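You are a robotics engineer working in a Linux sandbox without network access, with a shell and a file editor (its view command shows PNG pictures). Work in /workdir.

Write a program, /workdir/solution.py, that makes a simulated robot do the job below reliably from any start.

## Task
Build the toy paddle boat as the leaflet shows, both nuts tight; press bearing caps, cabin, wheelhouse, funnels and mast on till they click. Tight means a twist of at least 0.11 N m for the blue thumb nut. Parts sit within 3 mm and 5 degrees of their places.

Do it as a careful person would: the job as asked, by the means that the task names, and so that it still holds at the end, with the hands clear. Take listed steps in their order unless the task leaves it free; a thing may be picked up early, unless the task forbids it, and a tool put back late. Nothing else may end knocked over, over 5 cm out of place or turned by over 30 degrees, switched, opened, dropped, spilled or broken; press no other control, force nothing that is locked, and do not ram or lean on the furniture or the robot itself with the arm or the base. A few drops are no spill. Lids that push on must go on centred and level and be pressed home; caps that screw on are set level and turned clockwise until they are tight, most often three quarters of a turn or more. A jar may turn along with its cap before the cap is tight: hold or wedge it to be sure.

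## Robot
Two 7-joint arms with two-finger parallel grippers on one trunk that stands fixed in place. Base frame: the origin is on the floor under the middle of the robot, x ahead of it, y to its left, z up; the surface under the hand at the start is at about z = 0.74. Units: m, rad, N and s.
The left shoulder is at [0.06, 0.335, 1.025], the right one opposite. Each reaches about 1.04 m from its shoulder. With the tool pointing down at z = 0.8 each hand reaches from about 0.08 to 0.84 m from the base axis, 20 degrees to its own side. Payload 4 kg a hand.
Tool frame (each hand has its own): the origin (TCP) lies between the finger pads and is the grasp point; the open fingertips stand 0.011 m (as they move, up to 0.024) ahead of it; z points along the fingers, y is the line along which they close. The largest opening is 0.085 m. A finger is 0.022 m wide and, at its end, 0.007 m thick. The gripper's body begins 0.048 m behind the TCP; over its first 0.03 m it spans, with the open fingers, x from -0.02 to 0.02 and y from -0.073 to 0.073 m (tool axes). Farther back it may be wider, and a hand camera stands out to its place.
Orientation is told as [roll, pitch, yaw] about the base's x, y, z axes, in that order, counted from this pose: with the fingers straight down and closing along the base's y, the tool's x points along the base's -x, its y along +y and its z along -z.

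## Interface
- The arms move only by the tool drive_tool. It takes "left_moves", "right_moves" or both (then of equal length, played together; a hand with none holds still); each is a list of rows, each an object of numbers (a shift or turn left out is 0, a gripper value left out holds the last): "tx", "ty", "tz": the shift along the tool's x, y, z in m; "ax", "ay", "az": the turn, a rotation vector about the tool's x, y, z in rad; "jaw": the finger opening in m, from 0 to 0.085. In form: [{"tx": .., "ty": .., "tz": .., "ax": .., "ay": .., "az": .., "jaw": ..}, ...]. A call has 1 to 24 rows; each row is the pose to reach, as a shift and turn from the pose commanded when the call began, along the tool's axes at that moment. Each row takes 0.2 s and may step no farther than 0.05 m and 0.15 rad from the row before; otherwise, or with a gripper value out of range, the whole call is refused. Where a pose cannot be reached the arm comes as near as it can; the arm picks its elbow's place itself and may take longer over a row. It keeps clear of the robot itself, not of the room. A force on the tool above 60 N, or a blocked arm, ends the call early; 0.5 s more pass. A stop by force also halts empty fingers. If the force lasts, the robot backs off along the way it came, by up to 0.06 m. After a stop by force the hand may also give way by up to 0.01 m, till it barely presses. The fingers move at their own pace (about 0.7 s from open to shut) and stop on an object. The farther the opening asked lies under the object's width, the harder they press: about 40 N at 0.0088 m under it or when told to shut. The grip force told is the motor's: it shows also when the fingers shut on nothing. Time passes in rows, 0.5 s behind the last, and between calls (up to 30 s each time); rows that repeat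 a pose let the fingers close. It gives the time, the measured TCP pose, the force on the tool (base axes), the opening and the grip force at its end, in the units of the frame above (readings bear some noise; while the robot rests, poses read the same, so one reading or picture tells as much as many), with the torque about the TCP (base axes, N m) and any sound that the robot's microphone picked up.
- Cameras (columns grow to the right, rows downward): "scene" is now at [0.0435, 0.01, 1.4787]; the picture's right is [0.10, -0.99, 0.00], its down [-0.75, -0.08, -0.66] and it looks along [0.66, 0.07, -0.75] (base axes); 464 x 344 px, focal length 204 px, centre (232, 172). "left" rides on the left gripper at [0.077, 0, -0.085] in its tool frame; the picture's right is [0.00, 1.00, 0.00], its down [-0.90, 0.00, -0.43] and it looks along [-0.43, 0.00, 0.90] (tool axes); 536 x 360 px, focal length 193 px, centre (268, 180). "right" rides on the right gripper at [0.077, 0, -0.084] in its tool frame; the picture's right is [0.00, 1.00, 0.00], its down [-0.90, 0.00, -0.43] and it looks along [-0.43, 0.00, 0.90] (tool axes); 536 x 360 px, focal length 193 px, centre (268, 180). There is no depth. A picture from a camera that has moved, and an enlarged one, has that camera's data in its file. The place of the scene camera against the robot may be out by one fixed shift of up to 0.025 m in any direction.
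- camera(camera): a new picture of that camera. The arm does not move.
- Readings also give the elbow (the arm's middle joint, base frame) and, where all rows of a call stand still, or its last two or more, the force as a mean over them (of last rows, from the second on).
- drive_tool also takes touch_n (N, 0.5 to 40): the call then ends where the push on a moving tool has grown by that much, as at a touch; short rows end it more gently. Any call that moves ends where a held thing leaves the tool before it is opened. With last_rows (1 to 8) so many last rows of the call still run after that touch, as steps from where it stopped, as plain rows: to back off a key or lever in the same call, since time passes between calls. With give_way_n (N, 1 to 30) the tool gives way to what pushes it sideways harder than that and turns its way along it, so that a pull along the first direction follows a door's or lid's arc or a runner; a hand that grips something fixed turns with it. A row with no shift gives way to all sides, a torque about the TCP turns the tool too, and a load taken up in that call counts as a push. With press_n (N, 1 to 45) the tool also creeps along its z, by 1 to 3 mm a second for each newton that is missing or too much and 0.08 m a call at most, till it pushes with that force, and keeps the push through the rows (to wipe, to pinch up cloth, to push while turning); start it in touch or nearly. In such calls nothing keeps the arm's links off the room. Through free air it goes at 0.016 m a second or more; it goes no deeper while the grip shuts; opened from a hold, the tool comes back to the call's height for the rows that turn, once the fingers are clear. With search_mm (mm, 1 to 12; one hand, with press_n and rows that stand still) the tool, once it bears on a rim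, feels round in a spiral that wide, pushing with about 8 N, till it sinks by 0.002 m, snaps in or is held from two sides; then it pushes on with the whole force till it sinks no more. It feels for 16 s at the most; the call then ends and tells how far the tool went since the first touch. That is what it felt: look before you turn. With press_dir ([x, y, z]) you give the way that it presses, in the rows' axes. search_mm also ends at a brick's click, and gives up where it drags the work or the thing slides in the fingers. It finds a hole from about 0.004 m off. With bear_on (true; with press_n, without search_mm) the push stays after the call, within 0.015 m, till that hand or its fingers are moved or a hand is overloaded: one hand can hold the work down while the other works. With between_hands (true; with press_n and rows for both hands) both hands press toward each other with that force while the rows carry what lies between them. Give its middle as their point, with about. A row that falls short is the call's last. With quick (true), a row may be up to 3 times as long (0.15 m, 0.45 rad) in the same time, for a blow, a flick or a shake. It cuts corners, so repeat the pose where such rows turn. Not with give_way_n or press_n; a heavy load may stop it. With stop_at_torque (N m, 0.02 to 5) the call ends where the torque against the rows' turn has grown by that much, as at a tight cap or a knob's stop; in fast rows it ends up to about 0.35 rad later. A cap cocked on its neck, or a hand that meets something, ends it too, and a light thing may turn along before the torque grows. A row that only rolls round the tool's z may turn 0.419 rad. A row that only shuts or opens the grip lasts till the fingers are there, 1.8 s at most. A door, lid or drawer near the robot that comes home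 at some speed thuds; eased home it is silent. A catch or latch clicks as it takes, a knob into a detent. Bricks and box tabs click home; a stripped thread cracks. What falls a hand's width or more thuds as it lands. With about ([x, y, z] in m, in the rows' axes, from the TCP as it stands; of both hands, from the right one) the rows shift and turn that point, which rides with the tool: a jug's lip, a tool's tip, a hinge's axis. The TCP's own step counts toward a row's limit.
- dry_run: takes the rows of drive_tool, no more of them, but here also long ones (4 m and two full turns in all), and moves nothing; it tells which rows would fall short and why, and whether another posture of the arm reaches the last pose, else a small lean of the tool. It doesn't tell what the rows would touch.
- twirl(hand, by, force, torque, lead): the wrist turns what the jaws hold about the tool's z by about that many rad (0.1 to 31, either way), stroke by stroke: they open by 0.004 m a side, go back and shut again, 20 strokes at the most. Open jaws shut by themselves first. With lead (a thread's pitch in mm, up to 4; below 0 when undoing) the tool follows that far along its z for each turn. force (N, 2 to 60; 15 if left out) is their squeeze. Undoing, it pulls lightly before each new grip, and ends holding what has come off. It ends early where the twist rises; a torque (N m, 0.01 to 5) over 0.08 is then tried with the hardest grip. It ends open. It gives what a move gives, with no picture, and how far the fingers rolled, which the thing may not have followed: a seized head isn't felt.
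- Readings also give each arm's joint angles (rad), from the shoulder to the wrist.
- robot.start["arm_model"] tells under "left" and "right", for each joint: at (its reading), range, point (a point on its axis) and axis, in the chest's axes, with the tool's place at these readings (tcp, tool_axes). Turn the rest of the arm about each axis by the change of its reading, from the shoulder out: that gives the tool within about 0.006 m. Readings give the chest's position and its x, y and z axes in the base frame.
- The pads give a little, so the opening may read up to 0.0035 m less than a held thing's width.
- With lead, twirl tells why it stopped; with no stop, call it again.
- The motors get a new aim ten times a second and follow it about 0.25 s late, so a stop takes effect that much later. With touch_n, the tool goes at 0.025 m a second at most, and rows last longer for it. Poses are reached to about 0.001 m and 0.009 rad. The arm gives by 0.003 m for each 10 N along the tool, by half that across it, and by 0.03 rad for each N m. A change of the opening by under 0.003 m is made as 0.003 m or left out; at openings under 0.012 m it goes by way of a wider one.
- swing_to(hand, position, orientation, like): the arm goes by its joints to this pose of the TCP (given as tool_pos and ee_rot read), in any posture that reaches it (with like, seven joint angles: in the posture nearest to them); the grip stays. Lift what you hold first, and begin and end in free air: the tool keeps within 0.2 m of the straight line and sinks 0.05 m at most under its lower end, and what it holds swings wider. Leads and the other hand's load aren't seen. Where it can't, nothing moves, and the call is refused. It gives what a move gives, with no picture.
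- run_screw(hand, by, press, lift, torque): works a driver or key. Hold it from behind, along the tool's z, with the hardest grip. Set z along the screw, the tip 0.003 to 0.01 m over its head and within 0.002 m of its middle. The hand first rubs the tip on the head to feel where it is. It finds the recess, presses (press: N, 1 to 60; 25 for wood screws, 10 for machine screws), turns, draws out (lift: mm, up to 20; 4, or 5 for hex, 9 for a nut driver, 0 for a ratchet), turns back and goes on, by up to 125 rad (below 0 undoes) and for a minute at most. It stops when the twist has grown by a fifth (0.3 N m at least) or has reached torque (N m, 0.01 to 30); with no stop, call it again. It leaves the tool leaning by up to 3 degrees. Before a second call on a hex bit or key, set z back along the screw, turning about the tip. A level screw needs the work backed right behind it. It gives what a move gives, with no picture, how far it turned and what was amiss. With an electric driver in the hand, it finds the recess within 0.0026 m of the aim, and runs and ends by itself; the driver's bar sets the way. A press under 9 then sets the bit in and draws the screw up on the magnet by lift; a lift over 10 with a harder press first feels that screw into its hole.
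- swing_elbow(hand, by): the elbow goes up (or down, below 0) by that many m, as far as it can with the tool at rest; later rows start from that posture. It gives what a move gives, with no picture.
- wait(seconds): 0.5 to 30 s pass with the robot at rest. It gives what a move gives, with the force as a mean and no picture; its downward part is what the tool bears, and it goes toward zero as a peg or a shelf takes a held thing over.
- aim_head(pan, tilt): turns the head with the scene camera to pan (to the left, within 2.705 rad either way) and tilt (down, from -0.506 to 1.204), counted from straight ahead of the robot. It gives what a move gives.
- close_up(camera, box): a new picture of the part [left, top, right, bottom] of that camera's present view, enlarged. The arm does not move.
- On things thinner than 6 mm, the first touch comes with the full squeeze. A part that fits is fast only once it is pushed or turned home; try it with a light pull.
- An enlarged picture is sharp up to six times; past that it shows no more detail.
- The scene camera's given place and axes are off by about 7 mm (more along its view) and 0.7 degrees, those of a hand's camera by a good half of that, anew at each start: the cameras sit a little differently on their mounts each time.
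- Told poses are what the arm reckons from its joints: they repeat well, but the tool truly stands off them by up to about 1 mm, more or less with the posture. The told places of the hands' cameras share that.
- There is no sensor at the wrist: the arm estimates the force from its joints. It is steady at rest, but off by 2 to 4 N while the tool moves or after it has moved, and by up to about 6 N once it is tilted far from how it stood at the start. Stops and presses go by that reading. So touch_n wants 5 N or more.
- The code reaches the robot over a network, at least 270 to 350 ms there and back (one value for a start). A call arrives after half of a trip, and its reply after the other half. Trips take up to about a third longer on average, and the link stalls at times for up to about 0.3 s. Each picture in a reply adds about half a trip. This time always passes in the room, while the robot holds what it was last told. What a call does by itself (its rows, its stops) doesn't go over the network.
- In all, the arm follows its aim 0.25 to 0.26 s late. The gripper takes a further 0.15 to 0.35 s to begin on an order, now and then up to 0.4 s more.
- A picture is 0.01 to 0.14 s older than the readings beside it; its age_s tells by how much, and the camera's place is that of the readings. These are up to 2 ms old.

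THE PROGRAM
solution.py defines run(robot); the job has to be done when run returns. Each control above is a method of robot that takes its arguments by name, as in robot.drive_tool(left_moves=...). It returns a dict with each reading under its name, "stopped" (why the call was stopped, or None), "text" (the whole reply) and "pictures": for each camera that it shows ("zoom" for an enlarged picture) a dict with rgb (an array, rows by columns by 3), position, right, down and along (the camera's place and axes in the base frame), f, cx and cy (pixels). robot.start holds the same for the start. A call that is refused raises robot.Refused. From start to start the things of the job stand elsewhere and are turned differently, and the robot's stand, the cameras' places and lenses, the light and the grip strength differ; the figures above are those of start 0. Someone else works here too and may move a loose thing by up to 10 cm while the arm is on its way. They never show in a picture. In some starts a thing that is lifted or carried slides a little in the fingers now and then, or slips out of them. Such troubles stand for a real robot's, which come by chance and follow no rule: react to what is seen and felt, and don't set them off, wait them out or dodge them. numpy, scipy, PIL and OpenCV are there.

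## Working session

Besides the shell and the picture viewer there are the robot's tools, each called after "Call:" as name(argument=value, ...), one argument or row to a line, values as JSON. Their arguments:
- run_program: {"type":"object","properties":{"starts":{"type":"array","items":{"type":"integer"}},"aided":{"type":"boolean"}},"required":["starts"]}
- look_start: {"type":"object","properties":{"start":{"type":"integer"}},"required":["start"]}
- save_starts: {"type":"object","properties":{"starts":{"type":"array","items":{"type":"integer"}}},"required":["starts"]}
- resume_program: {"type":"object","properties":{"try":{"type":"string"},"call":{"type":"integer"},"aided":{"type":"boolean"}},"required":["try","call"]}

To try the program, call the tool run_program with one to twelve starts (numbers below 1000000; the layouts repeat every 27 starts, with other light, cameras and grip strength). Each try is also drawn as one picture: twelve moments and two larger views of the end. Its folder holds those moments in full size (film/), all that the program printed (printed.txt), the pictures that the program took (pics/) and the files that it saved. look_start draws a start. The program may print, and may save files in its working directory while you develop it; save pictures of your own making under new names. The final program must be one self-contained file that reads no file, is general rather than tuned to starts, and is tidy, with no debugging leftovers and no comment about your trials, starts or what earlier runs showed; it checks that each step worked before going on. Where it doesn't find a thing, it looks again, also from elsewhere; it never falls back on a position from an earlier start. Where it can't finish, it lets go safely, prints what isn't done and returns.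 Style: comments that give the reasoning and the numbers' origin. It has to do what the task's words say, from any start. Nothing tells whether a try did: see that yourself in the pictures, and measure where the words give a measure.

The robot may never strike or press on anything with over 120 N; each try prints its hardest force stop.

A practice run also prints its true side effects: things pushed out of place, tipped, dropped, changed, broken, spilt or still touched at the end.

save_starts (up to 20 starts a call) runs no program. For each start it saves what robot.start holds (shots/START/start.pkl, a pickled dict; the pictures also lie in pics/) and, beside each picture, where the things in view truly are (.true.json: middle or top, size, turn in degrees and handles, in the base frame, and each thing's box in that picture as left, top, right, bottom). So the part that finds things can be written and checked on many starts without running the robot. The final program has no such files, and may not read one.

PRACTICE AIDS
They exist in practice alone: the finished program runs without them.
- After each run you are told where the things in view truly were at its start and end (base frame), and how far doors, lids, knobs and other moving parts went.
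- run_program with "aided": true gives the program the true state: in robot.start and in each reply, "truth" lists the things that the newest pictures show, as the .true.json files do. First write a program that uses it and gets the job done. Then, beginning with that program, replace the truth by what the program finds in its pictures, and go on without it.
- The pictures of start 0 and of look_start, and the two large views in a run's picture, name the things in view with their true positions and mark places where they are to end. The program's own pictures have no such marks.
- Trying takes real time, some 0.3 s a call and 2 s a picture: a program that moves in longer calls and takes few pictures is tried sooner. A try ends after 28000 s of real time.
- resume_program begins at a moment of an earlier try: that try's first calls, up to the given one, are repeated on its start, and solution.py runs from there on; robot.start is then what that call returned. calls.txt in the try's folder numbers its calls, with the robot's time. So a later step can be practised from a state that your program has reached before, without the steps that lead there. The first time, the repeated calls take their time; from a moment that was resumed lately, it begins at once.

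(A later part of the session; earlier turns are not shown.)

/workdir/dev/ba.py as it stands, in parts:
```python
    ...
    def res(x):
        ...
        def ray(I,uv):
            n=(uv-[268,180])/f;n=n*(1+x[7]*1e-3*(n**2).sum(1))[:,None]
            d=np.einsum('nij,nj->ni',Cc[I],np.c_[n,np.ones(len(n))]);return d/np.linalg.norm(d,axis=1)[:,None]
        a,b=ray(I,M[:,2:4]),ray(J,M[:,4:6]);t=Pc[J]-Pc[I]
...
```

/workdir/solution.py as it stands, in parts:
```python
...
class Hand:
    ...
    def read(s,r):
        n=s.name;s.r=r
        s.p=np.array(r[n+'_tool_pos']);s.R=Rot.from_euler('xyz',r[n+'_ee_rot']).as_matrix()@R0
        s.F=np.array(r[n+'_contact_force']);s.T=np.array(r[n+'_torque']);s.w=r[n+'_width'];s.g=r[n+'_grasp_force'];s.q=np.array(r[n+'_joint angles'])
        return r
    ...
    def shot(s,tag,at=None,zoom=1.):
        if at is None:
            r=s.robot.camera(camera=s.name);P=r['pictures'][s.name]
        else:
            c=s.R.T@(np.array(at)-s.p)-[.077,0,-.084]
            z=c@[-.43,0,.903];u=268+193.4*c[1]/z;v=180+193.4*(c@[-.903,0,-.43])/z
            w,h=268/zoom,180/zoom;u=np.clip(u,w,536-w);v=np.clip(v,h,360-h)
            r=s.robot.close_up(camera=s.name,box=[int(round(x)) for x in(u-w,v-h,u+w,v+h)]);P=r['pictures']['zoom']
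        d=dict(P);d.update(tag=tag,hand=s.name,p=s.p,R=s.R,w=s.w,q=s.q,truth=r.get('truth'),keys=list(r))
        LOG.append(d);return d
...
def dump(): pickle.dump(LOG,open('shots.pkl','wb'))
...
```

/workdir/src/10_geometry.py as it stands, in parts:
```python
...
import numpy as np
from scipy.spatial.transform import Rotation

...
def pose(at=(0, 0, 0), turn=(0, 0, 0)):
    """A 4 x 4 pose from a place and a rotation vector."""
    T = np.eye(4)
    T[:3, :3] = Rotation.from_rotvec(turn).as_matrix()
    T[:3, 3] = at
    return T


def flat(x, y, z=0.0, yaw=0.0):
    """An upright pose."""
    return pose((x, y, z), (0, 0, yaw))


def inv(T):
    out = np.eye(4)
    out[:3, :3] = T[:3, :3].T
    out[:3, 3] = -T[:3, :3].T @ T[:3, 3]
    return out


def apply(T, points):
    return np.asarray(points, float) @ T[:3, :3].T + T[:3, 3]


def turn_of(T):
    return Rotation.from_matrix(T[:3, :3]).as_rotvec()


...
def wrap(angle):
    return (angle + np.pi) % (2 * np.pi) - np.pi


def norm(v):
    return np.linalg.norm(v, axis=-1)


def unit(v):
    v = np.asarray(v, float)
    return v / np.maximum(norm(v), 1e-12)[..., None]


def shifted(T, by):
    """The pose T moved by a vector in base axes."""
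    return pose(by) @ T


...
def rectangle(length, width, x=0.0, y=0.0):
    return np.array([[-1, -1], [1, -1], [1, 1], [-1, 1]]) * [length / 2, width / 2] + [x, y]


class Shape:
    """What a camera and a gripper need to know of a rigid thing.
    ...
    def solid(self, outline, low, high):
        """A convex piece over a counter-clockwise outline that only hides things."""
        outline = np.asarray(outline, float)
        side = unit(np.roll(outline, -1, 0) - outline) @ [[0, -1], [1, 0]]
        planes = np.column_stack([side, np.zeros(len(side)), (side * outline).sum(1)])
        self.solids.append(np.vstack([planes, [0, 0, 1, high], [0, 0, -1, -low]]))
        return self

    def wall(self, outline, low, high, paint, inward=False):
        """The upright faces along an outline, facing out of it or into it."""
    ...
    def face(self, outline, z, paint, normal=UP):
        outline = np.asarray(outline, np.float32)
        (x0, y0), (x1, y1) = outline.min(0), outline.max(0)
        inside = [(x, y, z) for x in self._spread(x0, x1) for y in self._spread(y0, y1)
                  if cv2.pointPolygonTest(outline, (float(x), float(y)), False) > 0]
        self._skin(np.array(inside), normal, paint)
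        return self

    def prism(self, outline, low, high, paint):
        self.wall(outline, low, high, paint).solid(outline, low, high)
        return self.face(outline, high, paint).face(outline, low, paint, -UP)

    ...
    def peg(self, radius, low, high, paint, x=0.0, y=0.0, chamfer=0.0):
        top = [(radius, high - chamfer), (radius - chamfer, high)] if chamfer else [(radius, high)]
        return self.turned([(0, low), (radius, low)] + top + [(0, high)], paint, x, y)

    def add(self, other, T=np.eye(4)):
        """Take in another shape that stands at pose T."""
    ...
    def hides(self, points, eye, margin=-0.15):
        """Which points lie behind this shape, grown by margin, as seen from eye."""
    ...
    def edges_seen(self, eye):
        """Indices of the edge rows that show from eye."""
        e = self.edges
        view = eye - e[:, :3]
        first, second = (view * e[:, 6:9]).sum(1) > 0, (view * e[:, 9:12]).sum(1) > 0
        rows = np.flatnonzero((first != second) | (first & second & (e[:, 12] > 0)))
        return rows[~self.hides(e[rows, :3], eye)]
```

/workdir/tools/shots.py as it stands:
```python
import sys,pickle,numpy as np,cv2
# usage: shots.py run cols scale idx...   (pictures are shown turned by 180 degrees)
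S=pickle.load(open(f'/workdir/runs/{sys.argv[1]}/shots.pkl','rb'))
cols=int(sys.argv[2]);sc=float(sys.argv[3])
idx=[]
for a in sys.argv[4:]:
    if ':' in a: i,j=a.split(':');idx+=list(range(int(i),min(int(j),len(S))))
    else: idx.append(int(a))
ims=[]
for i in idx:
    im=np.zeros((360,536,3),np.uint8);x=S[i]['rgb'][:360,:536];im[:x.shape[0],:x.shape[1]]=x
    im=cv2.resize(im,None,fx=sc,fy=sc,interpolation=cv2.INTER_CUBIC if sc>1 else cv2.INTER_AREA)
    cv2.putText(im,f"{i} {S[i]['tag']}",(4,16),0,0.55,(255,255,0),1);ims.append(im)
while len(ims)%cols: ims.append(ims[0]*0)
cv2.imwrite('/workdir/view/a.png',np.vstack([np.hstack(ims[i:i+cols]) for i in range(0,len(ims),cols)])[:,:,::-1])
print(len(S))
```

Call:
run_program(
  starts=[3],
  aided=true,
)

```text
start 3: the program ran to its end; ended at 75 s after 54 calls; force stops 0; side effects: none; picture: runs/009_start3/film.png
truly, at the start (base frame, m): red boat hull middle [0.699, 0.085, 0.767], turned -79.0 degrees; steel ballast weight middle [0.558, 0.145, 0.75], turned -74.0 degrees; steel ballast weight middle [0.596, 0.228, 0.75], turned -88.0 degrees; orange float block middle [0.576, 0.415, 0.754], turned -109.0 degrees; yellow paddle wheel middle [0.717, 0.287, 0.766], turned -86.0 degrees; cream deck middle [0.821, -0.189, 0.747], turned -96.0 degrees; green sailor middle [0.719, -0.24, 0.758], turned -126.0 degrees; purple sailor middle [0.636, -0.183, 0.758], turned -89.0 degrees; orange life ring middle [0.591, -0.101, 0.745], turned -124.0 degrees; black bearing cap middle [0.726, 0.357, 0.746], turned -68.0 degrees; blue thumb nut middle [0.714, -0.148, 0.749], turned -92.0 degrees; blue thumb nut middle [0.673, -0.145, 0.749], turned -93.0 degrees; white cabin middle [0.812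, 0.315, 0.761], turned -108.0 degrees; red funnel middle [0.655, -0.223, 0.759], turned -88.0 degrees; red funnel middle [0.764, -0.343, 0.759], turned -53.0 degrees; yellow mast middle [0.568, -0.305, 0.763], turned -103.0 degrees
truly, at the end (base frame, m): red boat hull middle [0.699, 0.085, 0.767], turned -79.0 degrees; steel ballast weight middle [0.558, 0.145, 0.75], turned -74.0 degrees; steel ballast weight middle [0.596, 0.228, 0.75], turned -88.0 degrees; orange float block middle [0.576, 0.415, 0.754], turned -109.0 degrees; yellow paddle wheel middle [0.717, 0.287, 0.766], turned -86.0 degrees; cream deck middle [0.821, -0.189, 0.747], turned -96.0 degrees; green sailor middle [0.719, -0.24, 0.758], turned -126.0 degrees; purple sailor middle [0.636, -0.183, 0.758], turned -89.0 degrees; orange life ring middle [0.591, -0.101, 0.745], turned -124.0 degrees; black bearing cap middle [0.688, 0.422, 0.746], turned -90.0 degrees; black bearing cap middle [0.726, 0.357, 0.746], turned -68.0 degrees; blue thumb nut middle [0.714, -0.148, 0.749], turned -92.0 degrees; blue thumb nut middle [0.673, -0.145, 0.749], turned -93.0 degrees; white cabin middle [0.812, 0.315, 0.761], turned -108.0 degrees; blue wheelhouse middle [0.751, 0.448, 0.757], turned -97.0 degrees; red funnel middle [0.655, -0.223, 0.759], turned -88.0 degrees
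```

```bash
cd /workdir; sed -n '/steps/,$p' runs/009_start3/log.txt | sed 's/ F \[.*//' | paste - - ; python3 - <<'EOF'
import pickle,numpy as np,cv2
S=pickle.load(open('runs/009_start3/shots.pkl','rb'));ims=[];k=3.6
for i,s in enumerate(S):
    A,Z=np.meshgrid(np.arange(-100,100,1/k) if i<3 else np.arange(-70,130,1/k),np.arange(-160,40,1/k))
    L=np.stack([A*0,A,Z],-1) if i<3 else np.stack([A,A*0,Z],-1)
    q=(L*1e-3@s['R'].T+s['p']-s['position'])@np.array([s['right'],s['down'],s['along']]).T
    im=cv2.remap(s['rgb'],(q[...,0]/q[...,2]*s['f']+s['cx']-.5).astype('f4'),(q[...,1]/q[...,2]*s['f']+s['cy']-.5).astype('f4'),cv2.INTER_CUBIC)
    im=(255*(im/255.)**.6).astype('u1')
    for a in range(0,200,10):
        for b in range(0,200,10):cv2.circle(im,(int(a*k),int(b*k)),1,(255,0,0),-1)
        if a%20==0:cv2.putText(im,str(int(A[0,0]+a)),(int(a*k)-10,12),0,.4,(255,255,0),1);cv2.putText(im,str(a-160),(0,int(a*k)+4),0,.4,(255,255,0),1)
    ims.append(im)
cv2.imwrite('view/a.png',np.vstack([np.hstack(ims[:2]),np.hstack(ims[2:4])])[:,:,::-1])
EOF
```

```text
steps	left go t=33.7 [0.6203 0.12   0.88  ] err [-209.7 -279.4  106.7] [ -676.   -41. -1423.]
   later [-209.8 -279.4  106.7] [ -676.   -41. -1423.] [-0.9 -3.3 -3. ]	left go t=36.3 [0.6206 0.12   0.88  ] err [-210.1 -279.4  106.7] [ -676.   -41. -1423.]
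   later [-210.1 -279.4  106.7] [ -676.   -41. -1423.] [-0.9 -3.3 -2.9]	left go t=38.9 [0.6206 0.1203 0.88  ] err [-209.9 -280.8  106.6] [ -676.   -41. -1423.]
   later [-209.9 -280.7  106.7] [ -676.   -41. -1423.] [-1.3 -3.  -2.6]	left go t=41.5 [0.62 0.12 0.88] err [-209.6 -279.3  107. ] [ -674.   -41. -1423.]
   later [-209.6 -279.3  106.8] [ -677.   -40. -1423.] [-1.2 -2.8 -3.2]	left go t=44.1 [0.619 0.12  0.88 ] err [-209.  -278.4  106.4] [ -677.   -40. -1423.]
   later [-209.  -278.4  106.3] [ -677.   -40. -1423.] [-0.9 -2.8 -2.6]	left go t=46.8 [0.62  0.121 0.88 ] err [-208.3 -280.2  105.8] [ -677.   -40. -1423.]
   later [-208.5 -280.2  105.9] [ -674.   -41. -1423.] [-1.2 -2.8 -2.4]	left go t=49.4 [0.62 0.12 0.88] err [-209.9 -279.3  106.7] [ -674.   -41. -1423.]
   later [-209.8 -279.3  106.6] [ -676.   -39. -1423.] [-0.4 -2.5 -2.9]	left go t=52.0 [0.62 0.12 0.87] err [-213.1 -283.9  108.4] [ -676.   -39. -1423.]
   later [-213.  -283.9  108.6] [ -676.   -39. -1423.] [-0.5 -2.2 -1.8]	left go t=54.6 [0.62 0.12 0.86] err [-216.6 -288.2  109.9] [ -676.   -42. -1423.]
   later [-216.6 -288.1  109.9] [ -676.   -41. -1423.] [-0.4 -2.2 -1.6]	left go t=57.2 [0.62 0.12 0.85] err [-220.8 -293.6  112.2] [ -676.   -41. -1423.]
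   later [-220.7 -293.5  112.3] [ -676.   -41. -1423.] [ 0.4 -2.2 -2.6]	left go t=59.9 [0.6203 0.12   0.85  ] err [-221.  -293.5  112.2] [ -676.   -41. -1423.]
   later [-221.  -293.5  112.2] [ -676.   -41. -1423.] [ 0.4 -2.1 -2.5]	left go t=62.5 [0.62 0.12 0.85] err [-220.7 -293.5  112.2] [ -676.   -41. -1423.]
   later [-220.7 -293.5  112.3] [ -676.   -41. -1423.] [ 0.4 -2.2 -2.5]	left go t=65.1 [0.62 0.12 0.88] err [-209.9 -279.3  106.9] [ -676.   -42. -1423.]
   later [-210.  -279.3  106.4] [ -676.   -41. -1423.] [-0.3 -2.4 -2.3]	left go t=67.9 [0.543 0.12  0.88 ] err [-146.5 -210.2   74.4] [ -677.   -42. -1421.]
   later [-146.4 -210.6   74.4] [ -676.   -41. -1423.] [ 0.3 -2.9 -2.4]	left go t=70.7 [0.62 0.12 0.88] err [-209.8 -279.7  106.1] [ -676.   -40. -1425.]
   later [-209.6 -279.3  106.5] [ -677.   -42. -1423.] [-0.5 -2.9 -3.9]	left go t=73.4 [0.62 0.12 0.85] err [-220.4 -293.2  112.5] [ -677.   -40. -1423.]
   later [-220.4 -293.1  112.5] [ -677.   -40. -1423.] [ 0.4 -2.1 -3.7]	
```

View /workdir/view/a.png

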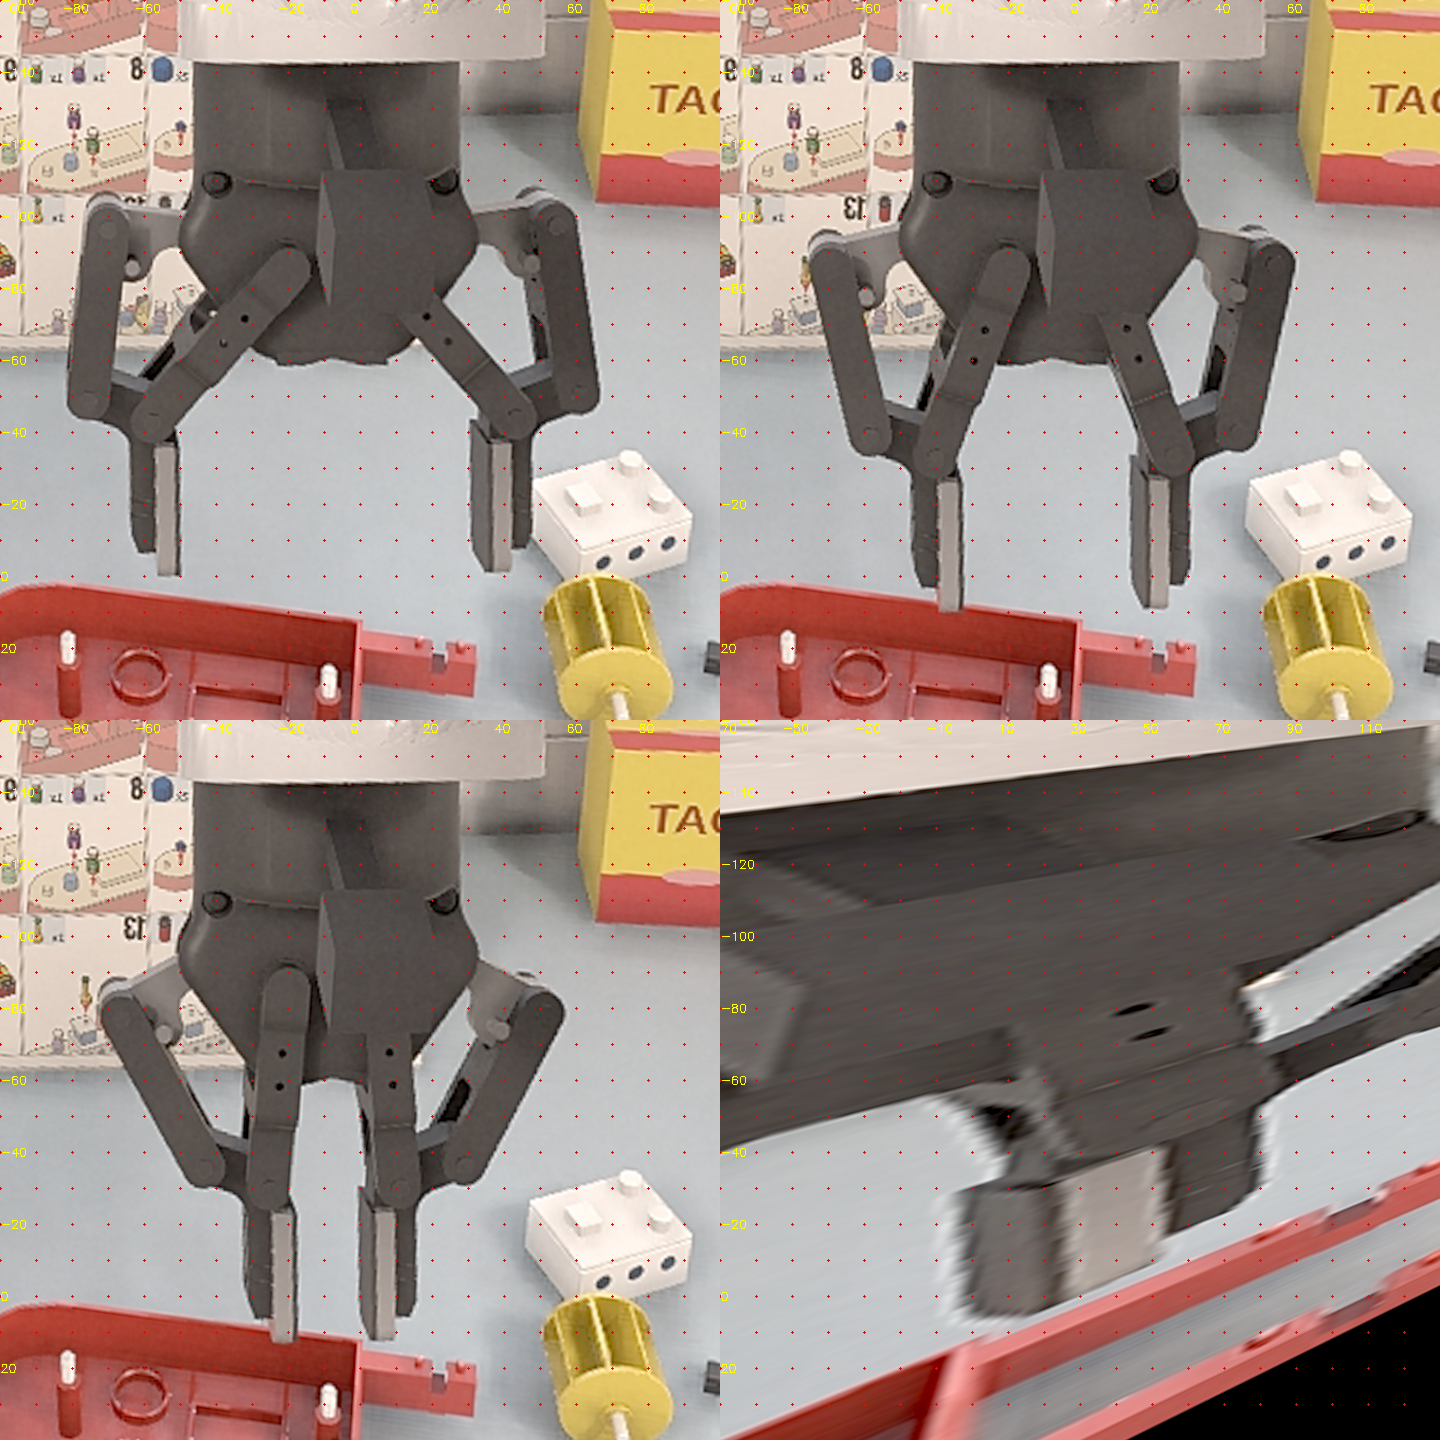

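```bash
cd /workdir; head -12 runs/009_start3/log.txt | cut -c1-900 | sed -n '2,3p;7,9p' | sed 's/ F \[.* q / q /'
```

```text
left go t=7.8 [0.45 0.1  1.12] err [-1.7  0.8  0.1] [-19. -35.   2.] q [ 0.152  0.707 -0.693  0.803  0.143  2.051  2.412] None ["left joints allow a turn about the tool's z of: [0.0, 0.0]"]
left go t=9.4 [0.45 0.1  1.12] err [-1.8  0.8  0.1] [-21. -34.   3.] q [ 0.152  0.707 -0.695  0.803  0.143  2.051  2.412] None ["left joints allow a turn about the tool's z of: [0.0, 0.0]"]
left go t=24.6 [0.45 0.1  1.12] err [-1.8  0.8  0.1] [ -676.   -42. -1425.] q [ 0.152  0.707 -0.695  0.803  0.143  2.051  2.412] None ['left hand out of reach, approached as far as the arm can: row 1 (row 1: joint 6 at its end (1 is at the shoulder); short by 0.002 m and 0.14 rad)', "left joints allow a turn about the tool's z of: [0.698, -5.585]"]
left go t=26.4 [0.45 0.1  1.12] err [-1.8  0.8  0.1] [ -676.   -42. -1425.] q [ 0.152  0.707 -0.695  0.803  0.143  2.051  2.412] None ["left joints allow a turn about the tool's z of: [0.698, -5.585]"]
left go t=32.5 [0.62 0.12 0.88] err [-209.4 -279.5  106.8] [ -676.   -41. -1423.] q [ 0.447  0.773 -0.412  1.147 -0.353  1.239  0.841] None ["left joints allow a turn about the tool's z of: [2.967, -4.189]"]
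```

```bash
cd /workdir; cat > src/20_parts.py <<'EOF'


# ---------------------------------------------------------------- the kit

# All sizes of the kit were measured in enlarged pictures from three sides. A part's origin is
# the middle of its underside and its x points to the bow; the hull shares the deck's origin.
PAINTS = RED, ORANGE, YELLOW, CREAM, WHITE, BLUE, BLACK, GREEN, PURPLE, STEEL, TOP, ANY = range(12)

PLAN = np.array([(-104.5, -48), (50.5, -48), (70.6, -42), (88.5, -27), (104.5, 0),
                 (88.5, 27), (70.6, 42), (50.5, 48), (-104.5, 48)])
RIM, FLOOR, DECK_TOP = 38.0, 4.0, 3.0
STUDS = (36.7, -89.7)
AXLE_X, ARM_Y = -141.95, 35.0
BLOCK_X = -33.6


def hull_shape():
    side = unit(np.roll(PLAN, -1, 0) - PLAN) @ [[0, -1], [1, 0]]
    before = np.roll(side, 1, 0)
    inner = PLAN - 2.9 * (side + before) / (1 + (side * before).sum(1))[:, None]
    s = Shape().wall(PLAN, 0, RIM, RED).wall(inner, FLOOR, RIM, RED, inward=True)
    s.solid(PLAN, 0, FLOOR).face(inner, FLOOR, RED)
    for k in range(len(PLAN)):
        s.solid([PLAN[k - 1], PLAN[k], inner[k], inner[k - 1]], 0, RIM)
    for x in STUDS:
        s.peg(6, FLOOR, RIM, RED, x).peg(3, RIM, 53.9, WHITE, x, chamfer=0.6)
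    s.wall(rectangle(43.2, 37.2, -45.5), FLOOR, 10.9, RED, inward=True)
    s.wall(rectangle(47.8, 41.8, -45.5), FLOOR, 10.9, RED)
    for sign in (-1, 1):
        s.turned([(14.7, FLOOR), (14.7, 9.9), (12.5, 9.9), (12.5, FLOOR)], RED, 4.6, 22 * sign, solid=False)
        y = ARM_Y * sign
        for a, b in ((-159.5, AXLE_X - 3.75), (AXLE_X + 3.75, -104.5)):
            s.prism(rectangle(b - a, 11.8, (a + b) / 2, y), 14.4, 37.8, RED)
        s.solid(rectangle(9.5, 12.2, AXLE_X, y), 14.4, 28)
        for x in (AXLE_X - 10, AXLE_X + 10):
            s.peg(2.15, 37.8, 43.2, RED, x, y)
    return s


def deck_shape():
    s = Shape().prism(PLAN, 0, DECK_TOP, CREAM).prism(rectangle(61.9, 45.9, BLOCK_X), DECK_TOP, 12.9, CREAM)
    for x in STUDS:
        s.turned([(4.5, DECK_TOP), (3.5, DECK_TOP), (3.5, 2)], ANY, x, solid=False)
    for y in (-31, 31):
        s.peg(3.9, DECK_TOP, 11.1, CREAM, 15.5, y, chamfer=0.8)
    return s.peg(7, DECK_TOP, 13.6, CREAM, 72.7, chamfer=0.8)


def wheel_shape():
    """The wheel lying on its rims; the paddles only hide things, for they may stand at any angle."""
    half = Shape().peg(26.9, 21.5, 24.2, YELLOW).peg(7, 24.2, 27.3, YELLOW).peg(3, 27.3, 39.7, WHITE)
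    core = Shape().peg(21, 0, 21.5, YELLOW)
    core.edges = core.edges[:0]
    half.add(core)
    return Shape().add(half, pose((0, 0, 26.6), (np.pi / 2, 0, 0))).add(half, pose((0, 0, 26.6), (-np.pi / 2, 0, 0)))


def cabin_shape():
    s = Shape().prism(rectangle(67.9, 51.9), 0, 33, WHITE).prism(rectangle(13.6, 15.6, 17), 33, 41.1, WHITE)
    porthole = Shape().turned([(4.9, -0.1), (4.9, 0.1), (0, 0.1)], ANY, solid=False)
    for sign in (-1, 1):
        s.peg(5.95, 33, 42.4, WHITE, -21.2, 14.1 * sign, chamfer=0.8)
        for x in (-20.3, -0.2, 19.9):
            s.add(porthole, pose((x, 25.95 * sign, 17.9), (-sign * np.pi / 2, 0, 0)))
    return s


def wheelhouse_shape():
    s = Shape().prism(rectangle(25.9, 32), 0, 24.8, BLUE).prism(rectangle(31.9, 37.9, 1), 24.8, 27, WHITE)
    return s.peg(3, 27, 35, WHITE, -3, chamfer=0.6)


def sailor_shape(paint):
    s = Shape().turned([(0, 0), (8.7, 0), (8.7, 10.5), (8, 18.6), (3.9, 21.4)], paint)
    s.turned([(3.9, 21.4), (6.9, 26.1), (6.9, 31.3)], ANY)
    return s.turned([(6.9, 31.3), (8, 31.3), (8, 34.3), (0, 35.5)], WHITE)


def ring_shape():
    s = Shape().turned([(9.4, 0), (14, 0), (17, 3), (17, 6.9), (14, 9.9), (9.4, 9.9), (7.5, 8), (7.5, 1.9),
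                        (9.4, 0)], ORANGE, solid=False)
    for angle in np.arange(12) * np.pi / 6:
        s.add(Shape().solid(rectangle(6, 7, 11.5), 0, 9), flat(0, 0, 0, angle))
    return s


def funnel_shape():
    s = Shape().turned([(0, 0), (9.4, 0), (9.4, 30)], RED)
    return s.turned([(9.4, 30), (10.4, 30), (10.4, 37.9), (6.3, 37.9), (6.3, 36.9)], BLACK)


def mast_shape():
    s = Shape().turned([(0, 0), (9.1, 0), (9.1, 8.5), (3.85, 12.6), (3.85, 38.7)], YELLOW)
    return s.turned([(3.85, 38.7), (6, 41.8), (6, 44.8), (4, 46.9), (0, 46.9)], GREEN)


SHAPES = {
    "hull": hull_shape(),
    "weight": Shape().turned([(0, 0), (11, 0), (12, 1), (12, 19), (11, 20), (0, 20)], STEEL),
    "float": Shape().prism(rectangle(41.8, 35.7), 0, 27.2, ORANGE),
    "wheel": wheel_shape(),
    "cap": Shape().prism(rectangle(29.8, 11.5), 0, 11.3, BLACK),
    "deck": deck_shape(),
    "nut": Shape().turned([(0, 0), (10.7, 0), (10.7, 12.7), (9.6, 16.7), (0, 18)], BLUE),
    "purple sailor": sailor_shape(PURPLE),
    "green sailor": sailor_shape(GREEN),
    "ring": ring_shape(),
    "cabin": cabin_shape(),
    "wheelhouse": wheelhouse_shape(),
    "funnel": funnel_shape(),
    "mast": mast_shape(),
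}


# ---------------------------------------------------------------- the gripper

def tip_ahead(width):
    """How far the fingertips stand ahead of the TCP: they swing on a 36.9 x 43.6 mm link."""
    return 10.9 + np.sqrt(36.9 ** 2 + 43.6 ** 2 - (36.9 - (85.4 - width) / 2) ** 2) - 43.6


def pads_shape(width):
    """The finger pads in the tool frame: 22 x 37.5 mm with round tips, rubber on a grey plate."""
    angle = np.linspace(0, np.pi / 2, 5)
    corner = np.column_stack([6.2 + 4.8 * np.cos(angle), 4.8 * np.sin(angle) - 4.8])
    outline = np.vstack([[(-11, -37.45), (11, -37.45)], corner, corner[::-1] * [-1, 1]])
    pad = Shape().wall(outline, -1.55, 0, BLACK).wall(outline, -6.6, -1.55, ANY).solid(outline, -6.6, 0)
    pad.solid(rectangle(27, 40, 0, -61.5), -14, -1)
    T = pose((0, width / 2 + 0.05, tip_ahead(width)), (np.pi / 2, 0, 0))
    return Shape().add(pad, T).add(pad, flat(0, 0, 0, np.pi) @ T)


def gripper_boxes(width):
    """Boxes (low corner, high corner) in the tool frame that hold the whole hand."""
    y, z = width / 2, tip_ahead(width)
    finger = [((-11, y, z - 38), (11, y + 7, z - 3)),           # pad
              ((-9, y, z - 3), (9, y + 7, z)),                  # its round tip
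              ((-8, y + 7, z - 38), (8, y + 13, z - 7)),        # bracket
              ((-14, y, z - 56), (14, y + 18, z - 37)),         # knuckle
              ((-14, y + 18, z - 58), (14, y + 32, z - 42)),    # end of the outer link
              ((-20, 0, -100), (20, 73, z - 56))]               # links
    boxes = finger + [((x0, -y1, z0), (x1, -y0, z1)) for (x0, y0, z0), (x1, y1, z1) in finger]
    boxes += [((-20, -40, -80), (20, 40, -48)),                 # palm
              ((-42, -45, -135), (42, 45, -75)),                # body
              ((-50, -52, -330), (75, 52, -130)),               # wrist
              ((56, -24, -125), (108, 24, -70))]                # camera
    return np.array(boxes, float)


def gripper_shape(width):
    """The hand as something that hides the view of its own camera."""
    s = Shape()
    for low, high in gripper_boxes(width)[:-2]:
        s.solid(rectangle(*(high - low)[:2], *((high + low) / 2)[:2]), low[2], high[2])
    return s
EOF
cat > src/30_vision.py <<'EOF'


# ---------------------------------------------------------------- pictures

class Picture:
    """A hand camera's picture with the camera's pose and the hand that blocks part of it."""

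    def __init__(self, data, camera, tool, width):
        self.rgb = data["rgb"].astype(np.float32)
        self.f, self.centre = data["f"], np.array([data["cx"], data["cy"]]) - 0.5
        self.size = np.array(self.rgb.shape[1::-1])
        self.camera, self.eye = camera, camera[:3, 3]
        self.tool, self.width = tool, width
        self.hand = Shape().add(gripper_shape(width), tool)
        self._slopes = {}

    def project(self, points):
        q = (points - self.eye) @ self.camera[:3, :3]
        return q[..., :2] / np.maximum(q[..., 2:], 1.0) * self.f + self.centre

    def on_level(self, pixels, z):
        """Where the rays through these pixels meet the level z."""
        q = (np.asarray(pixels, float) - self.centre) / self.f
        rays = np.concatenate([q, np.ones_like(q[..., :1])], -1) @ self.camera[:3, :3].T
        return self.eye + rays * (z - self.eye[2]) / np.minimum(rays[..., 2:], -1e-3)

    def inside(self, pixels, border=3):
        return ((pixels >= border) & (pixels < self.size - 1 - border)).all(-1)

    def scale(self, point):
        """Pixels to the millimetre at a point."""
        return self.f / max((point - self.eye) @ self.camera[:3, 2], 1.0)

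    def flow(self, points):
        """How the pixels of these points move as the points do (n x 2 x 3)."""
        q = (points - self.eye) @ self.camera[:3, :3]
        R = self.camera[:3, :3].T
        return (R[:2] - (q[:, :2] / q[:, 2:])[:, :, None] * R[2]) * (self.f / q[:, 2])[:, None, None]

    def edges(self, shape, T, blockers=None, border=3):
        """The edge points of a shape at pose T that show here, their pixels and their normals."""
        rows = shape.edges[shape.edges_seen(apply(inv(T), self.eye))]
        points = apply(T, rows[:, :3])
        keep = self.inside(self.project(points), border)
        for other in blockers if blockers is not None else [self.hand]:
            keep[keep] = ~other.hides(points[keep], self.eye, margin=0.6)
        points, tangents = points[keep], rows[keep, 3:6] @ T[:3, :3].T
        along = np.einsum("nij,nj->ni", self.flow(points), tangents)
        keep = norm(along) > 0.25 * norm(self.flow(points)[:, 0])     # not edges seen end-on
        return points[keep], self.project(points[keep]), unit(along[keep]) @ [[0, 1], [-1, 0]]

    def slopes(self, blur):
        """The colour gradient's products xx, xy, yy, scaled so that a step reads as its height."""
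        blur = round(max(blur, 0.8), 1)
        if blur not in self._slopes:
            soft = cv2.GaussianBlur(self.rgb, (0, 0), blur)
            gx, gy = (cv2.Sobel(soft, -1, *d, scale=blur * 2.5 / 8) for d in ((1, 0), (0, 1)))
            self._slopes[blur] = np.dstack([(gx * gx).sum(2), (gx * gy).sum(2), (gy * gy).sum(2)])
        return self._slopes[blur]

    def edge_score(self, pixels, normals, blur):
        """0 to 1: how clearly the picture has an edge of the right direction at each pixel."""
        index = np.clip(np.rint(pixels).astype(int), 0, self.size - 1)
        xx, xy, yy = np.moveaxis(self.slopes(blur)[index[..., 1], index[..., 0]], -1, 0)
        nx, ny = normals.T.astype(np.float32)
        across = xx * (nx * nx) + xy * (2 * nx * ny) + yy * (ny * ny)
        step = np.maximum(np.sqrt(np.maximum(across, 0)) - np.sqrt(np.maximum(xx + yy - across, 0)), 0)
        return step / (step + 25) * self.inside(pixels, 0)

    def profiles(self, pixels, normals, reach):
        """Edges along each normal: the offsets tried, and each peak's strength and exact offset."""
        offsets = np.arange(-np.ceil(reach), np.ceil(reach) + 0.1, 0.5)
        line = pixels[:, None] + offsets[:, None] * normals[:, None]
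        sideways = (normals @ [[0, 1], [-1, 0]])[:, None]
        colours = sum(cv2.remap(self.rgb, (line + k * sideways).astype(np.float32), None, cv2.INTER_LINEAR,
                                borderMode=cv2.BORDER_REPLICATE) for k in (-1.5, 0, 1.5)) / 3
        slope = 2 * norm(gaussian_filter1d(colours, 1.6, axis=1, order=1, mode="nearest"))
        before, here, after = slope[:, :-2], slope[:, 1:-1], slope[:, 2:]
        fine = 0.25 * (before - after) / np.minimum(before - 2 * here + after, -1e-6)
        return here * ((here > before) & (here >= after)), offsets[1:-1] + np.clip(fine, -0.5, 0.5)


class Guess:
    """A pose and its covariance: shifts (mm) of the pose's origin, then turns (rad), in base axes."""

    def __init__(self, T, spread, axes=np.eye(3)):
        self.T = T
        spread = np.asarray(spread, float)
        both = np.kron(np.eye(2), axes)
        self.cov = both @ (np.diag(spread ** 2) if spread.ndim == 1 else spread) @ both.T
        self.support = 0.0

    @property
    def at(self):
        return self.T[:3, 3]

    def moved(self, step):
        T = pose(turn=step[3:]) @ self.T
        T[:3, 3] = self.at + step[:3]
        return T


def hunt(shape, T, picture, shifts, turns=(0.0,), blockers=None, step=1.0):
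    """The best of a grid of shifts and turns about the vertical, judged by the picture's edges."""
    best = (-1.0, T)
    blur = 0.6 * step * picture.scale(T[:3, 3])
    for turn in turns:
        turned = pose(turn=(0, 0, turn)) @ T
        turned[:3, 3] = T[:3, 3]
        points, _, normals = picture.edges(shape, turned, blockers)
        if len(points) < 12:
            continue
        every = max(1, len(points) // 150)
        pixels = picture.project(points[::every] + shifts[:, None])
        scores = picture.edge_score(pixels, normals[::every], blur).mean(1)
        best = max(best, (scores.max(), shifted(turned, shifts[scores.argmax()])), key=lambda b: b[0])
    return best


def grid(*axes):
    """All shifts within (reach, step) along x, y and, if given, z."""
    axes = list(axes) + [(0, 1)] * (3 - len(axes))
    spans = [np.arange(-np.floor(r / s), np.floor(r / s) + 1) * s for r, s in axes]
    return np.stack(np.meshgrid(*spans), -1).reshape(-1, 3)


def align(views, guess, start, capture):
    """Pull the edges of (shape, picture, blockers) views onto the pictures' edges.

    The search narrows from capture (mm) to about a pixel. Returns the step from the guess, the
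    information that the pictures gave and the share of edge points that found their edge.
    """
    step = np.r_[start[:3, 3] - guess.at, turn_of(start @ inv(guess.T))]
    prior = np.linalg.inv(guess.cov)
    for narrow in (1.0, 0.5, 0.0):
        T, lines = guess.moved(step), []
        for shape, picture, blockers in views:
            points, pixels, normals = picture.edges(shape, T, blockers)
            if len(points) < 12:
                continue
            width = max(1.5, capture * narrow * picture.scale(points.mean(0)))
            push = np.einsum("ni,nij->nj", normals, picture.flow(points))
            jacobian = np.hstack([push, np.cross(points - T[:3, 3], push)])
            lines.append((jacobian, width) + picture.profiles(pixels, normals, 3 * width + 1))
        if not lines:
            return step, np.zeros((6, 6)), 0.0
        here = step.copy()
        for tighten in (1.0, 1.0, 0.8, 0.65, 0.5):
            information, pull, found = np.zeros((6, 6)), np.zeros(6), []
            for jacobian, width, strength, offsets in lines:
                off = offsets - (jacobian @ (step - here))[:, None]
                sigma = max(1.2, width * tighten)
                pick = (np.arange(len(off)), (strength ** 0.7 * np.exp(-0.5 * (off / sigma) ** 2)).argmax(1))
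                clear = strength[pick] ** 2 / (strength[pick] ** 2 + 6 ** 2)     # 6 levels/px: well over the grain
                weight = clear / (1 + (off[pick] / (0.6 * sigma)) ** 2) / 1.5 ** 2
                information += jacobian.T @ (jacobian * weight[:, None])
                pull += jacobian.T @ (weight * off[pick])
                found.append((np.abs(off[pick]) < 1.3) & (strength[pick] > 3.5))
            step = step + np.linalg.solve(information + prior, pull - prior @ step)
    return step, information, np.concatenate(found).mean()


def refine(shape, guess, picture, blockers=None, start=None, capture=0.8):
    """A better guess of a shape's pose from one more picture."""
    points = picture.edges(shape, guess.T, blockers)[0]
    if len(points) < 12:
        return Guess(guess.T, guess.cov)
    # The camera's pose is good to 0.12 mm and 1 mrad. Distance shows only as size, and an
    # outline is good to some 0.04 mm a side, so small things tell their distance poorly.
    ray = points.mean(0) - picture.eye
    size = 3 * points.std(0).max()
    noise = np.diag([0.12 ** 2] * 3 + [0.001 ** 2] * 3)
    noise[:3, :3] += np.outer(ray, ray) * (0.08 / size) ** 2
    loose = Guess(guess.T, guess.cov + noise)
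    step, information, support = align([(shape, picture, blockers)], loose, guess.T if start is None else start,
                                       capture)
    gain = guess.cov @ np.linalg.inv(loose.cov)
    known = np.linalg.solve(np.eye(6) + information @ noise, information)
    better = Guess(guess.moved(gain @ step), np.linalg.inv(np.linalg.inv(guess.cov) + known))
    better.support = support
    return better
EOF
cat > src/50_hand.py <<'EOF'


# ---------------------------------------------------------------- hands

class Trouble(Exception):
    """A step did not work out."""


def tool_pose(at, yaw, tilt=0.0):
    """A tool pointing down with its camera towards yaw; tilt swings the fingers that way too."""
    return flat(*at, yaw) @ pose(turn=(0, -tilt, 0)) @ pose(turn=(np.pi, 0, 0))


class Hand:
    """One arm with its gripper and camera. Every move starts from the measured pose."""

    def __init__(self, robot, side):
        self.robot, self.side = robot, side
        self.sign = 1 if side == "left" else -1
        model = robot.start["arm_model"][side]
        joints = np.array(model["point"]) * 1000 + np.array(robot.start["chest position"]) * 1000
        self.shoulder = joints[1]
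        self.span = norm(joints[3] - joints[1]) + norm(joints[5] - joints[3])
        self.wrist_back = 1000 * norm(np.subtract(model["point"][5], model["tcp"]))
        self.roll_sign = np.sign(np.dot(model["axis"][6], np.array(model["tool_axes"])[:, 2]))
        self.read(robot.start)
        told = robot.start["pictures"][side]
        camera = pose(np.array(told["position"]) * 1000)
        camera[:3, :3] = Rotation.from_matrix(np.array([told[k] for k in ("right", "down", "along")]).T).as_matrix()
        self.mount = inv(self.T) @ camera
        self.lens = {k: told[k] for k in ("f", "cx", "cy")}
        self.frame = np.array(told["rgb"].shape[1::-1])

    def read(self, reply):
        side = self.side
        self.T = pose(np.array(reply[side + "_tool_pos"]) * 1000)
        self.T[:3, :3] = Rotation.from_euler("xyz", reply[side + "_ee_rot"]).as_matrix() @ np.diag([-1, 1, -1])
        self.force = np.array(reply[side + "_contact_force"])
        self.torque = np.array(reply[side + "_torque"])
        self.width = reply[side + "_width"] * 1000
        self.squeeze = reply[side + "_grasp_force"]
        self.joints = np.array(reply[side + "_joint angles"])
        self.stopped, self.text = reply["stopped"], reply["text"]

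    @property
    def at(self):
        return self.T[:3, 3]

    def spare_reach(self, T):
        """How much farther the arm could stretch with the tool at T."""
        return self.span - norm(T[:3, 3] - self.wrist_back * T[:3, 2] - self.shoulder)

    def drive(self, poses, jaw=None, **options):
        """One drive_tool call through these poses."""
        rows = []
        for T in poses:
            step = inv(self.T) @ T
            values = np.r_[step[:3, 3] / 1000, turn_of(step)]
            rows.append(dict(zip(("tx", "ty", "tz", "ax", "ay", "az"), values.tolist())))
            if jaw is not None:
                rows[-1]["jaw"] = float(np.clip(jaw, 0, 85)) / 1000
        self.read(self.robot.drive_tool(**{self.side + "_moves": rows}, **options))

    def line(self, T, step):
        """Poses along the straight way to T, step (mm) and at most 0.14 rad apart.

        The wrist rolls whichever way round keeps its last joint off the stop.
        """
        way = inv(self.T) @ T
        quat = Rotation.from_matrix(way[:3, :3]).as_quat()
        roll = wrap(2 * np.arctan2(quat[2], quat[3]))
        lean = turn_of(way @ pose(turn=(0, 0, -roll)))
        if abs(self.joints[6] + self.roll_sign * roll) > np.pi and abs(roll) > 0.5:
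            roll -= 2 * np.pi * np.sign(roll)
        count = int(np.ceil(max(norm(way[:3, 3]) / step, np.hypot(roll, norm(lean)) / 0.14, 1)))
        return [self.T @ pose(way[:3, 3] * s, lean * s) @ pose(turn=(0, 0, roll * s))
                for s in np.arange(1, count + 1) / count]

    def move(self, T, jaw=None, step=40.0, **options):
        """Go straight to T; raises Trouble if the tool does not get there."""
        for _ in range(8):
            poses = self.line(T, step)
            self.drive(poses[:20] + [T] * (len(poses) <= 20), jaw, **options)
            if self.stopped:
                raise Trouble(f"the {self.side} hand was stopped: {self.stopped}")
            if norm(self.at - T[:3, 3]) < 2.5 and norm(turn_of(inv(self.T) @ T)) < 0.02:
                return
        raise Trouble(f"the {self.side} hand can't reach {np.round(T[:3, 3])}")

    def set_jaw(self, width):
        self.drive([self.T] * 3, width)

    def look(self, points=None, most=6.0):
        """A picture; with points, the largest close-up that holds them all."""
        if points is None:
            data = self.robot.camera(camera=self.side)["pictures"][self.side]
        else:
            q = apply(inv(self.T @ self.mount), points)
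            pixels = q[:, :2] / np.maximum(q[:, 2:], 1.0) * self.lens["f"] + [self.lens["cx"], self.lens["cy"]]
            low, high = np.clip(pixels.min(0), 0, self.frame), np.clip(pixels.max(0), 0, self.frame)
            size = self.frame * np.clip(((high - low) / self.frame).max(), 1 / most, 0.98)
            corner = np.clip((low + high - size) / 2, 0, self.frame - size)
            box = np.rint(np.r_[corner, corner + size]).astype(int).tolist()
            data = self.robot.close_up(camera=self.side, box=box)["pictures"]["zoom"]
        return Picture(data, self.T @ self.mount, self.T, self.width)

    def calibrate(self):
        """Find where the camera really sits by looking at the hand's own finger pads.

        The told mount is several millimetres off; the pads, wide open and nearly shut, give it
        to about 0.1 mm at the fingertips, which is where it matters.
        """
        pads = pads_shape(self.width)
        wide = self.look(apply(self.T, pads.edges[:, :3]), most=2.0)
        coarse = hunt(pads, self.T, wide, grid((14, 1.4), (14, 1.4), (14, 1.4)), blockers=[], step=1.4)[1]
        guess = Guess(self.T, [6, 6, 6, 0.012, 0.012, 0.012])
        step = align([(pads, wide, [])], guess, coarse, capture=1.5)[0]
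        self.mount = inv(guess.moved(step)) @ self.T @ self.mount
        views = []
        for width, sides in ((85, (-1, 1)), (25, (0,))):
            self.set_jaw(width)
            pads = pads_shape(self.width)
            for side in sides:
                points = pads.edges[pads.edges[:, 1] * side >= 0, :3]
                picture = self.look(apply(self.T, points))
                picture.camera, picture.eye = self.mount, self.mount[:3, 3]     # work in the tool frame
                views.append((pads, picture, []))
        guess = Guess(np.eye(4), [2, 2, 2, 0.012, 0.012, 0.012])
        step, _, support = align(views, guess, guess.T, capture=0.8)
        self.mount = inv(guess.moved(step)) @ self.mount
        return support
EOF
sed -i 's/^from scipy.spatial.transform import Rotation/from scipy.ndimage import gaussian_filter1d\nfrom scipy.spatial.transform import Rotation/' src/10_geometry.py
cat > dev/harness.py <<'EOF'


# ======== development harness (not in the final program) ========
import pickle, time, traceback
np.set_printoptions(precision=2, suppress=True, linewidth=220)
SHOTS = []
def log(*a):
    with open('log.txt', 'a') as f: print(*a, file=f)
class Spy:
    def __init__(s, robot):
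        s._r = robot; s.start = robot.start; s.Refused = robot.Refused; s.n = 0; s.truth = robot.start.get('truth'); s.calls=[]
    def __getattr__(s, name):
        def call(**kw):
            r = getattr(s._r, name)(**kw); s.n += 1
            if r.get('truth'): s.truth = r['truth']
            s.calls.append((name,kw,{k:v for k,v in r.items() if k!='pictures'}))
            if name not in ('camera', 'close_up'):
                side = kw.get('hand') or ('right' if 'right_moves' in kw else 'left')
                extra = [l for l in r['text'].split('\n') if not l.startswith(('left_', 'right_', 'chest', 'head', 'time_s', 'left joints', 'right joints'))]
                opts = {k: v for k, v in kw.items() if not k.endswith('_moves') and k != 'hand'}
                rows = kw.get(side + '_moves')
                if rows: opts['n'] = len(rows); opts['d'] = [round(rows[-1].get(k, 0) * 1000, 1) for k in ('tx', 'ty', 'tz', 'az')]; opts['jaw'] = rows[-1].get('jaw')
                log('  #%d t=%.1f' % (s.n, r.get('time_s', 0)), side[0], name[:5], opts, '->', np.array(r[side + '_tool_pos']) * 1000, 'F', r[side + '_contact_force'], 'Tz', r[side + '_torque'][2], 'w', round(r[side + '_width'] * 1000, 1), r[side + '_grasp_force'], r['stopped'] or '', extra or '')
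            return r
        return call
_look = Hand.look
def look(self, *a, **k):
    p = _look(self, *a, **k)
    SHOTS.append(dict(rgb=p.rgb.astype('u1'), f=p.f, cx=p.centre[0] + .5, cy=p.centre[1] + .5, camera=p.camera, tool=p.tool, width=p.width, hand=self.side, tag='#%d' % self.robot.n, truth=self.robot.truth))
    log('  #%d picture %d zoom %.1f' % (self.robot.n, len(SHOTS) - 1, p.f / 193.4)); p.index = len(SHOTS) - 1
    return p
Hand.look = look
_run = run
def run(robot):
    spy = Spy(robot)
    try: _run(spy)
    except BaseException:
        log(traceback.format_exc()); print(traceback.format_exc()[-400:])
    finally:
        pickle.dump(SHOTS, open('shots.pkl', 'wb')); pickle.dump(spy.calls, open('calls.pkl', 'wb'))
EOF
cat > tools/mk.sh <<'EOF'
#!/bin/bash
# mk.sh [experiment.py]: development build of solution.py
cd /workdir; cat src/[0-9]*.py "$@" dev/harness.py > solution.py; python3 -m py_compile solution.py
EOF
chmod +x tools/mk.sh
cat > dev/e4.py <<'EOF'
def run(robot):
    H=[Hand(robot,s) for s in('left','right')]
    for h in H:
        log('roll sign',h.roll_sign,h.joints,h.span,h.wrist_back)
        h.move(tool_pose((600,300*h.sign,1110),0,0.28),jaw=85)
    for h in H:
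        t=time.time();s=h.calibrate();log('cal',h.side,s,h.mount[:3,3],h.mount[:3,2]*1e3,h.mount[:3,0]*1e3,time.time()-t)
        h.set_jaw(85)
        y=h.at[1] if h.sign>0 else -210
        h.look()
        for x in(620,830):
            h.look(np.array([[x-115,y-215,740],[x+115,y+215,740.]]))
        h.move(tool_pose((690,(130*h.sign),1040),0,0.5))
        h.look()
        if h.sign>0:h.look(np.array([[800,-200,740],[800,300,740],[1050,-200,1030],[1050,300,1030.]]))
        h.move(tool_pose((560,350*h.sign,1050),0,0.1))
EOF
tools/mk.sh dev/e4.py
```

```text
(no output)
```

Call:
run_program(
  starts=[3],
  aided=true,
)

```text
start 3: the program ran to its end; ended at 44 s after 31 calls; force stops 0; side effects: none; picture: runs/010_start3/film.png
truly, at the start (base frame, m): red boat hull middle [0.699, 0.085, 0.767], turned -79.0 degrees; steel ballast weight middle [0.558, 0.145, 0.75], turned -74.0 degrees; steel ballast weight middle [0.596, 0.228, 0.75], turned -88.0 degrees; orange float block middle [0.576, 0.415, 0.754], turned -109.0 degrees; yellow paddle wheel middle [0.717, 0.287, 0.766], turned -86.0 degrees; cream deck middle [0.821, -0.189, 0.747], turned -96.0 degrees; green sailor middle [0.719, -0.24, 0.758], turned -126.0 degrees; purple sailor middle [0.636, -0.183, 0.758], turned -89.0 degrees; orange life ring middle [0.591, -0.101, 0.745], turned -124.0 degrees; black bearing cap middle [0.726, 0.357, 0.746], turned -68.0 degrees; blue thumb nut middle [0.714, -0.148, 0.749], turned -92.0 degrees; blue thumb nut middle [0.673, -0.145, 0.749], turned -93.0 degrees; white cabin middle [0.812, 0.315, 0.761], turned -108.0 degrees; red funnel middle [0.655, -0.223, 0.759], turned -88.0 degrees; red funnel middle [0.764, -0.343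, 0.759], turned -53.0 degrees; yellow mast middle [0.568, -0.305, 0.763], turned -103.0 degrees
truly, at the end (base frame, m): red boat hull middle [0.699, 0.085, 0.767], turned -79.0 degrees; steel ballast weight middle [0.558, 0.145, 0.75], turned -74.0 degrees; steel ballast weight middle [0.596, 0.228, 0.75], turned -88.0 degrees; orange float block middle [0.576, 0.415, 0.754], turned -109.0 degrees; yellow paddle wheel middle [0.717, 0.287, 0.766], turned -86.0 degrees; cream deck middle [0.821, -0.189, 0.747], turned -96.0 degrees; green sailor middle [0.719, -0.24, 0.758], turned -126.0 degrees; purple sailor middle [0.636, -0.183, 0.758], turned -89.0 degrees; orange life ring middle [0.591, -0.101, 0.745], turned -124.0 degrees; black bearing cap middle [0.688, 0.422, 0.746], turned -90.0 degrees; black bearing cap middle [0.726, 0.357, 0.746], turned -68.0 degrees; blue thumb nut middle [0.714, -0.148, 0.749], turned -92.0 degrees; blue thumb nut middle [0.673, -0.145, 0.749], turned -93.0 degrees; white cabin middle [0.812, 0.315, 0.761], turned -108.0 degrees; blue wheelhouse middle [0.751, 0.448, 0.757], turned -97.0 degrees; red funnel middle [0.655, -0.223, 0.759], turned -88.0 degrees
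```

```bash
cd /workdir; grep -v '  #' runs/010_start3/log.txt; python3 tools/shots.py 010_start3 4 0.7 0:20; python3 - <<'EOF'
import pickle
S=pickle.load(open('/workdir/runs/010_start3/shots.pkl','rb'))
print({t['name']:t for s in S if s['truth'] for t in s['truth'] if 'leaf' in t['name'] or 'box' in t['name']})
EOF
```

```text
roll sign 1.0 [-0.1   0.22 -0.58  1.55  0.12  1.41  2.65] 735.2187888208914 309.50025848131367
roll sign -1.0 [-0.27  0.55 -0.87  1.49  0.43  1.3   2.49] 735.1628711972623 309.50042003202515
cal left 0.949928469241774 [ 76.79   2.16 -80.27] [-440.3     2.08  897.85] [  5.18 999.99   0.22] 5.048770427703857
cal right 0.9269340974212035 [ 74.37  -3.84 -83.89] [-429.24   -6.    903.17] [ -6.59 999.97   3.51] 5.2291646003723145
17
{}
```

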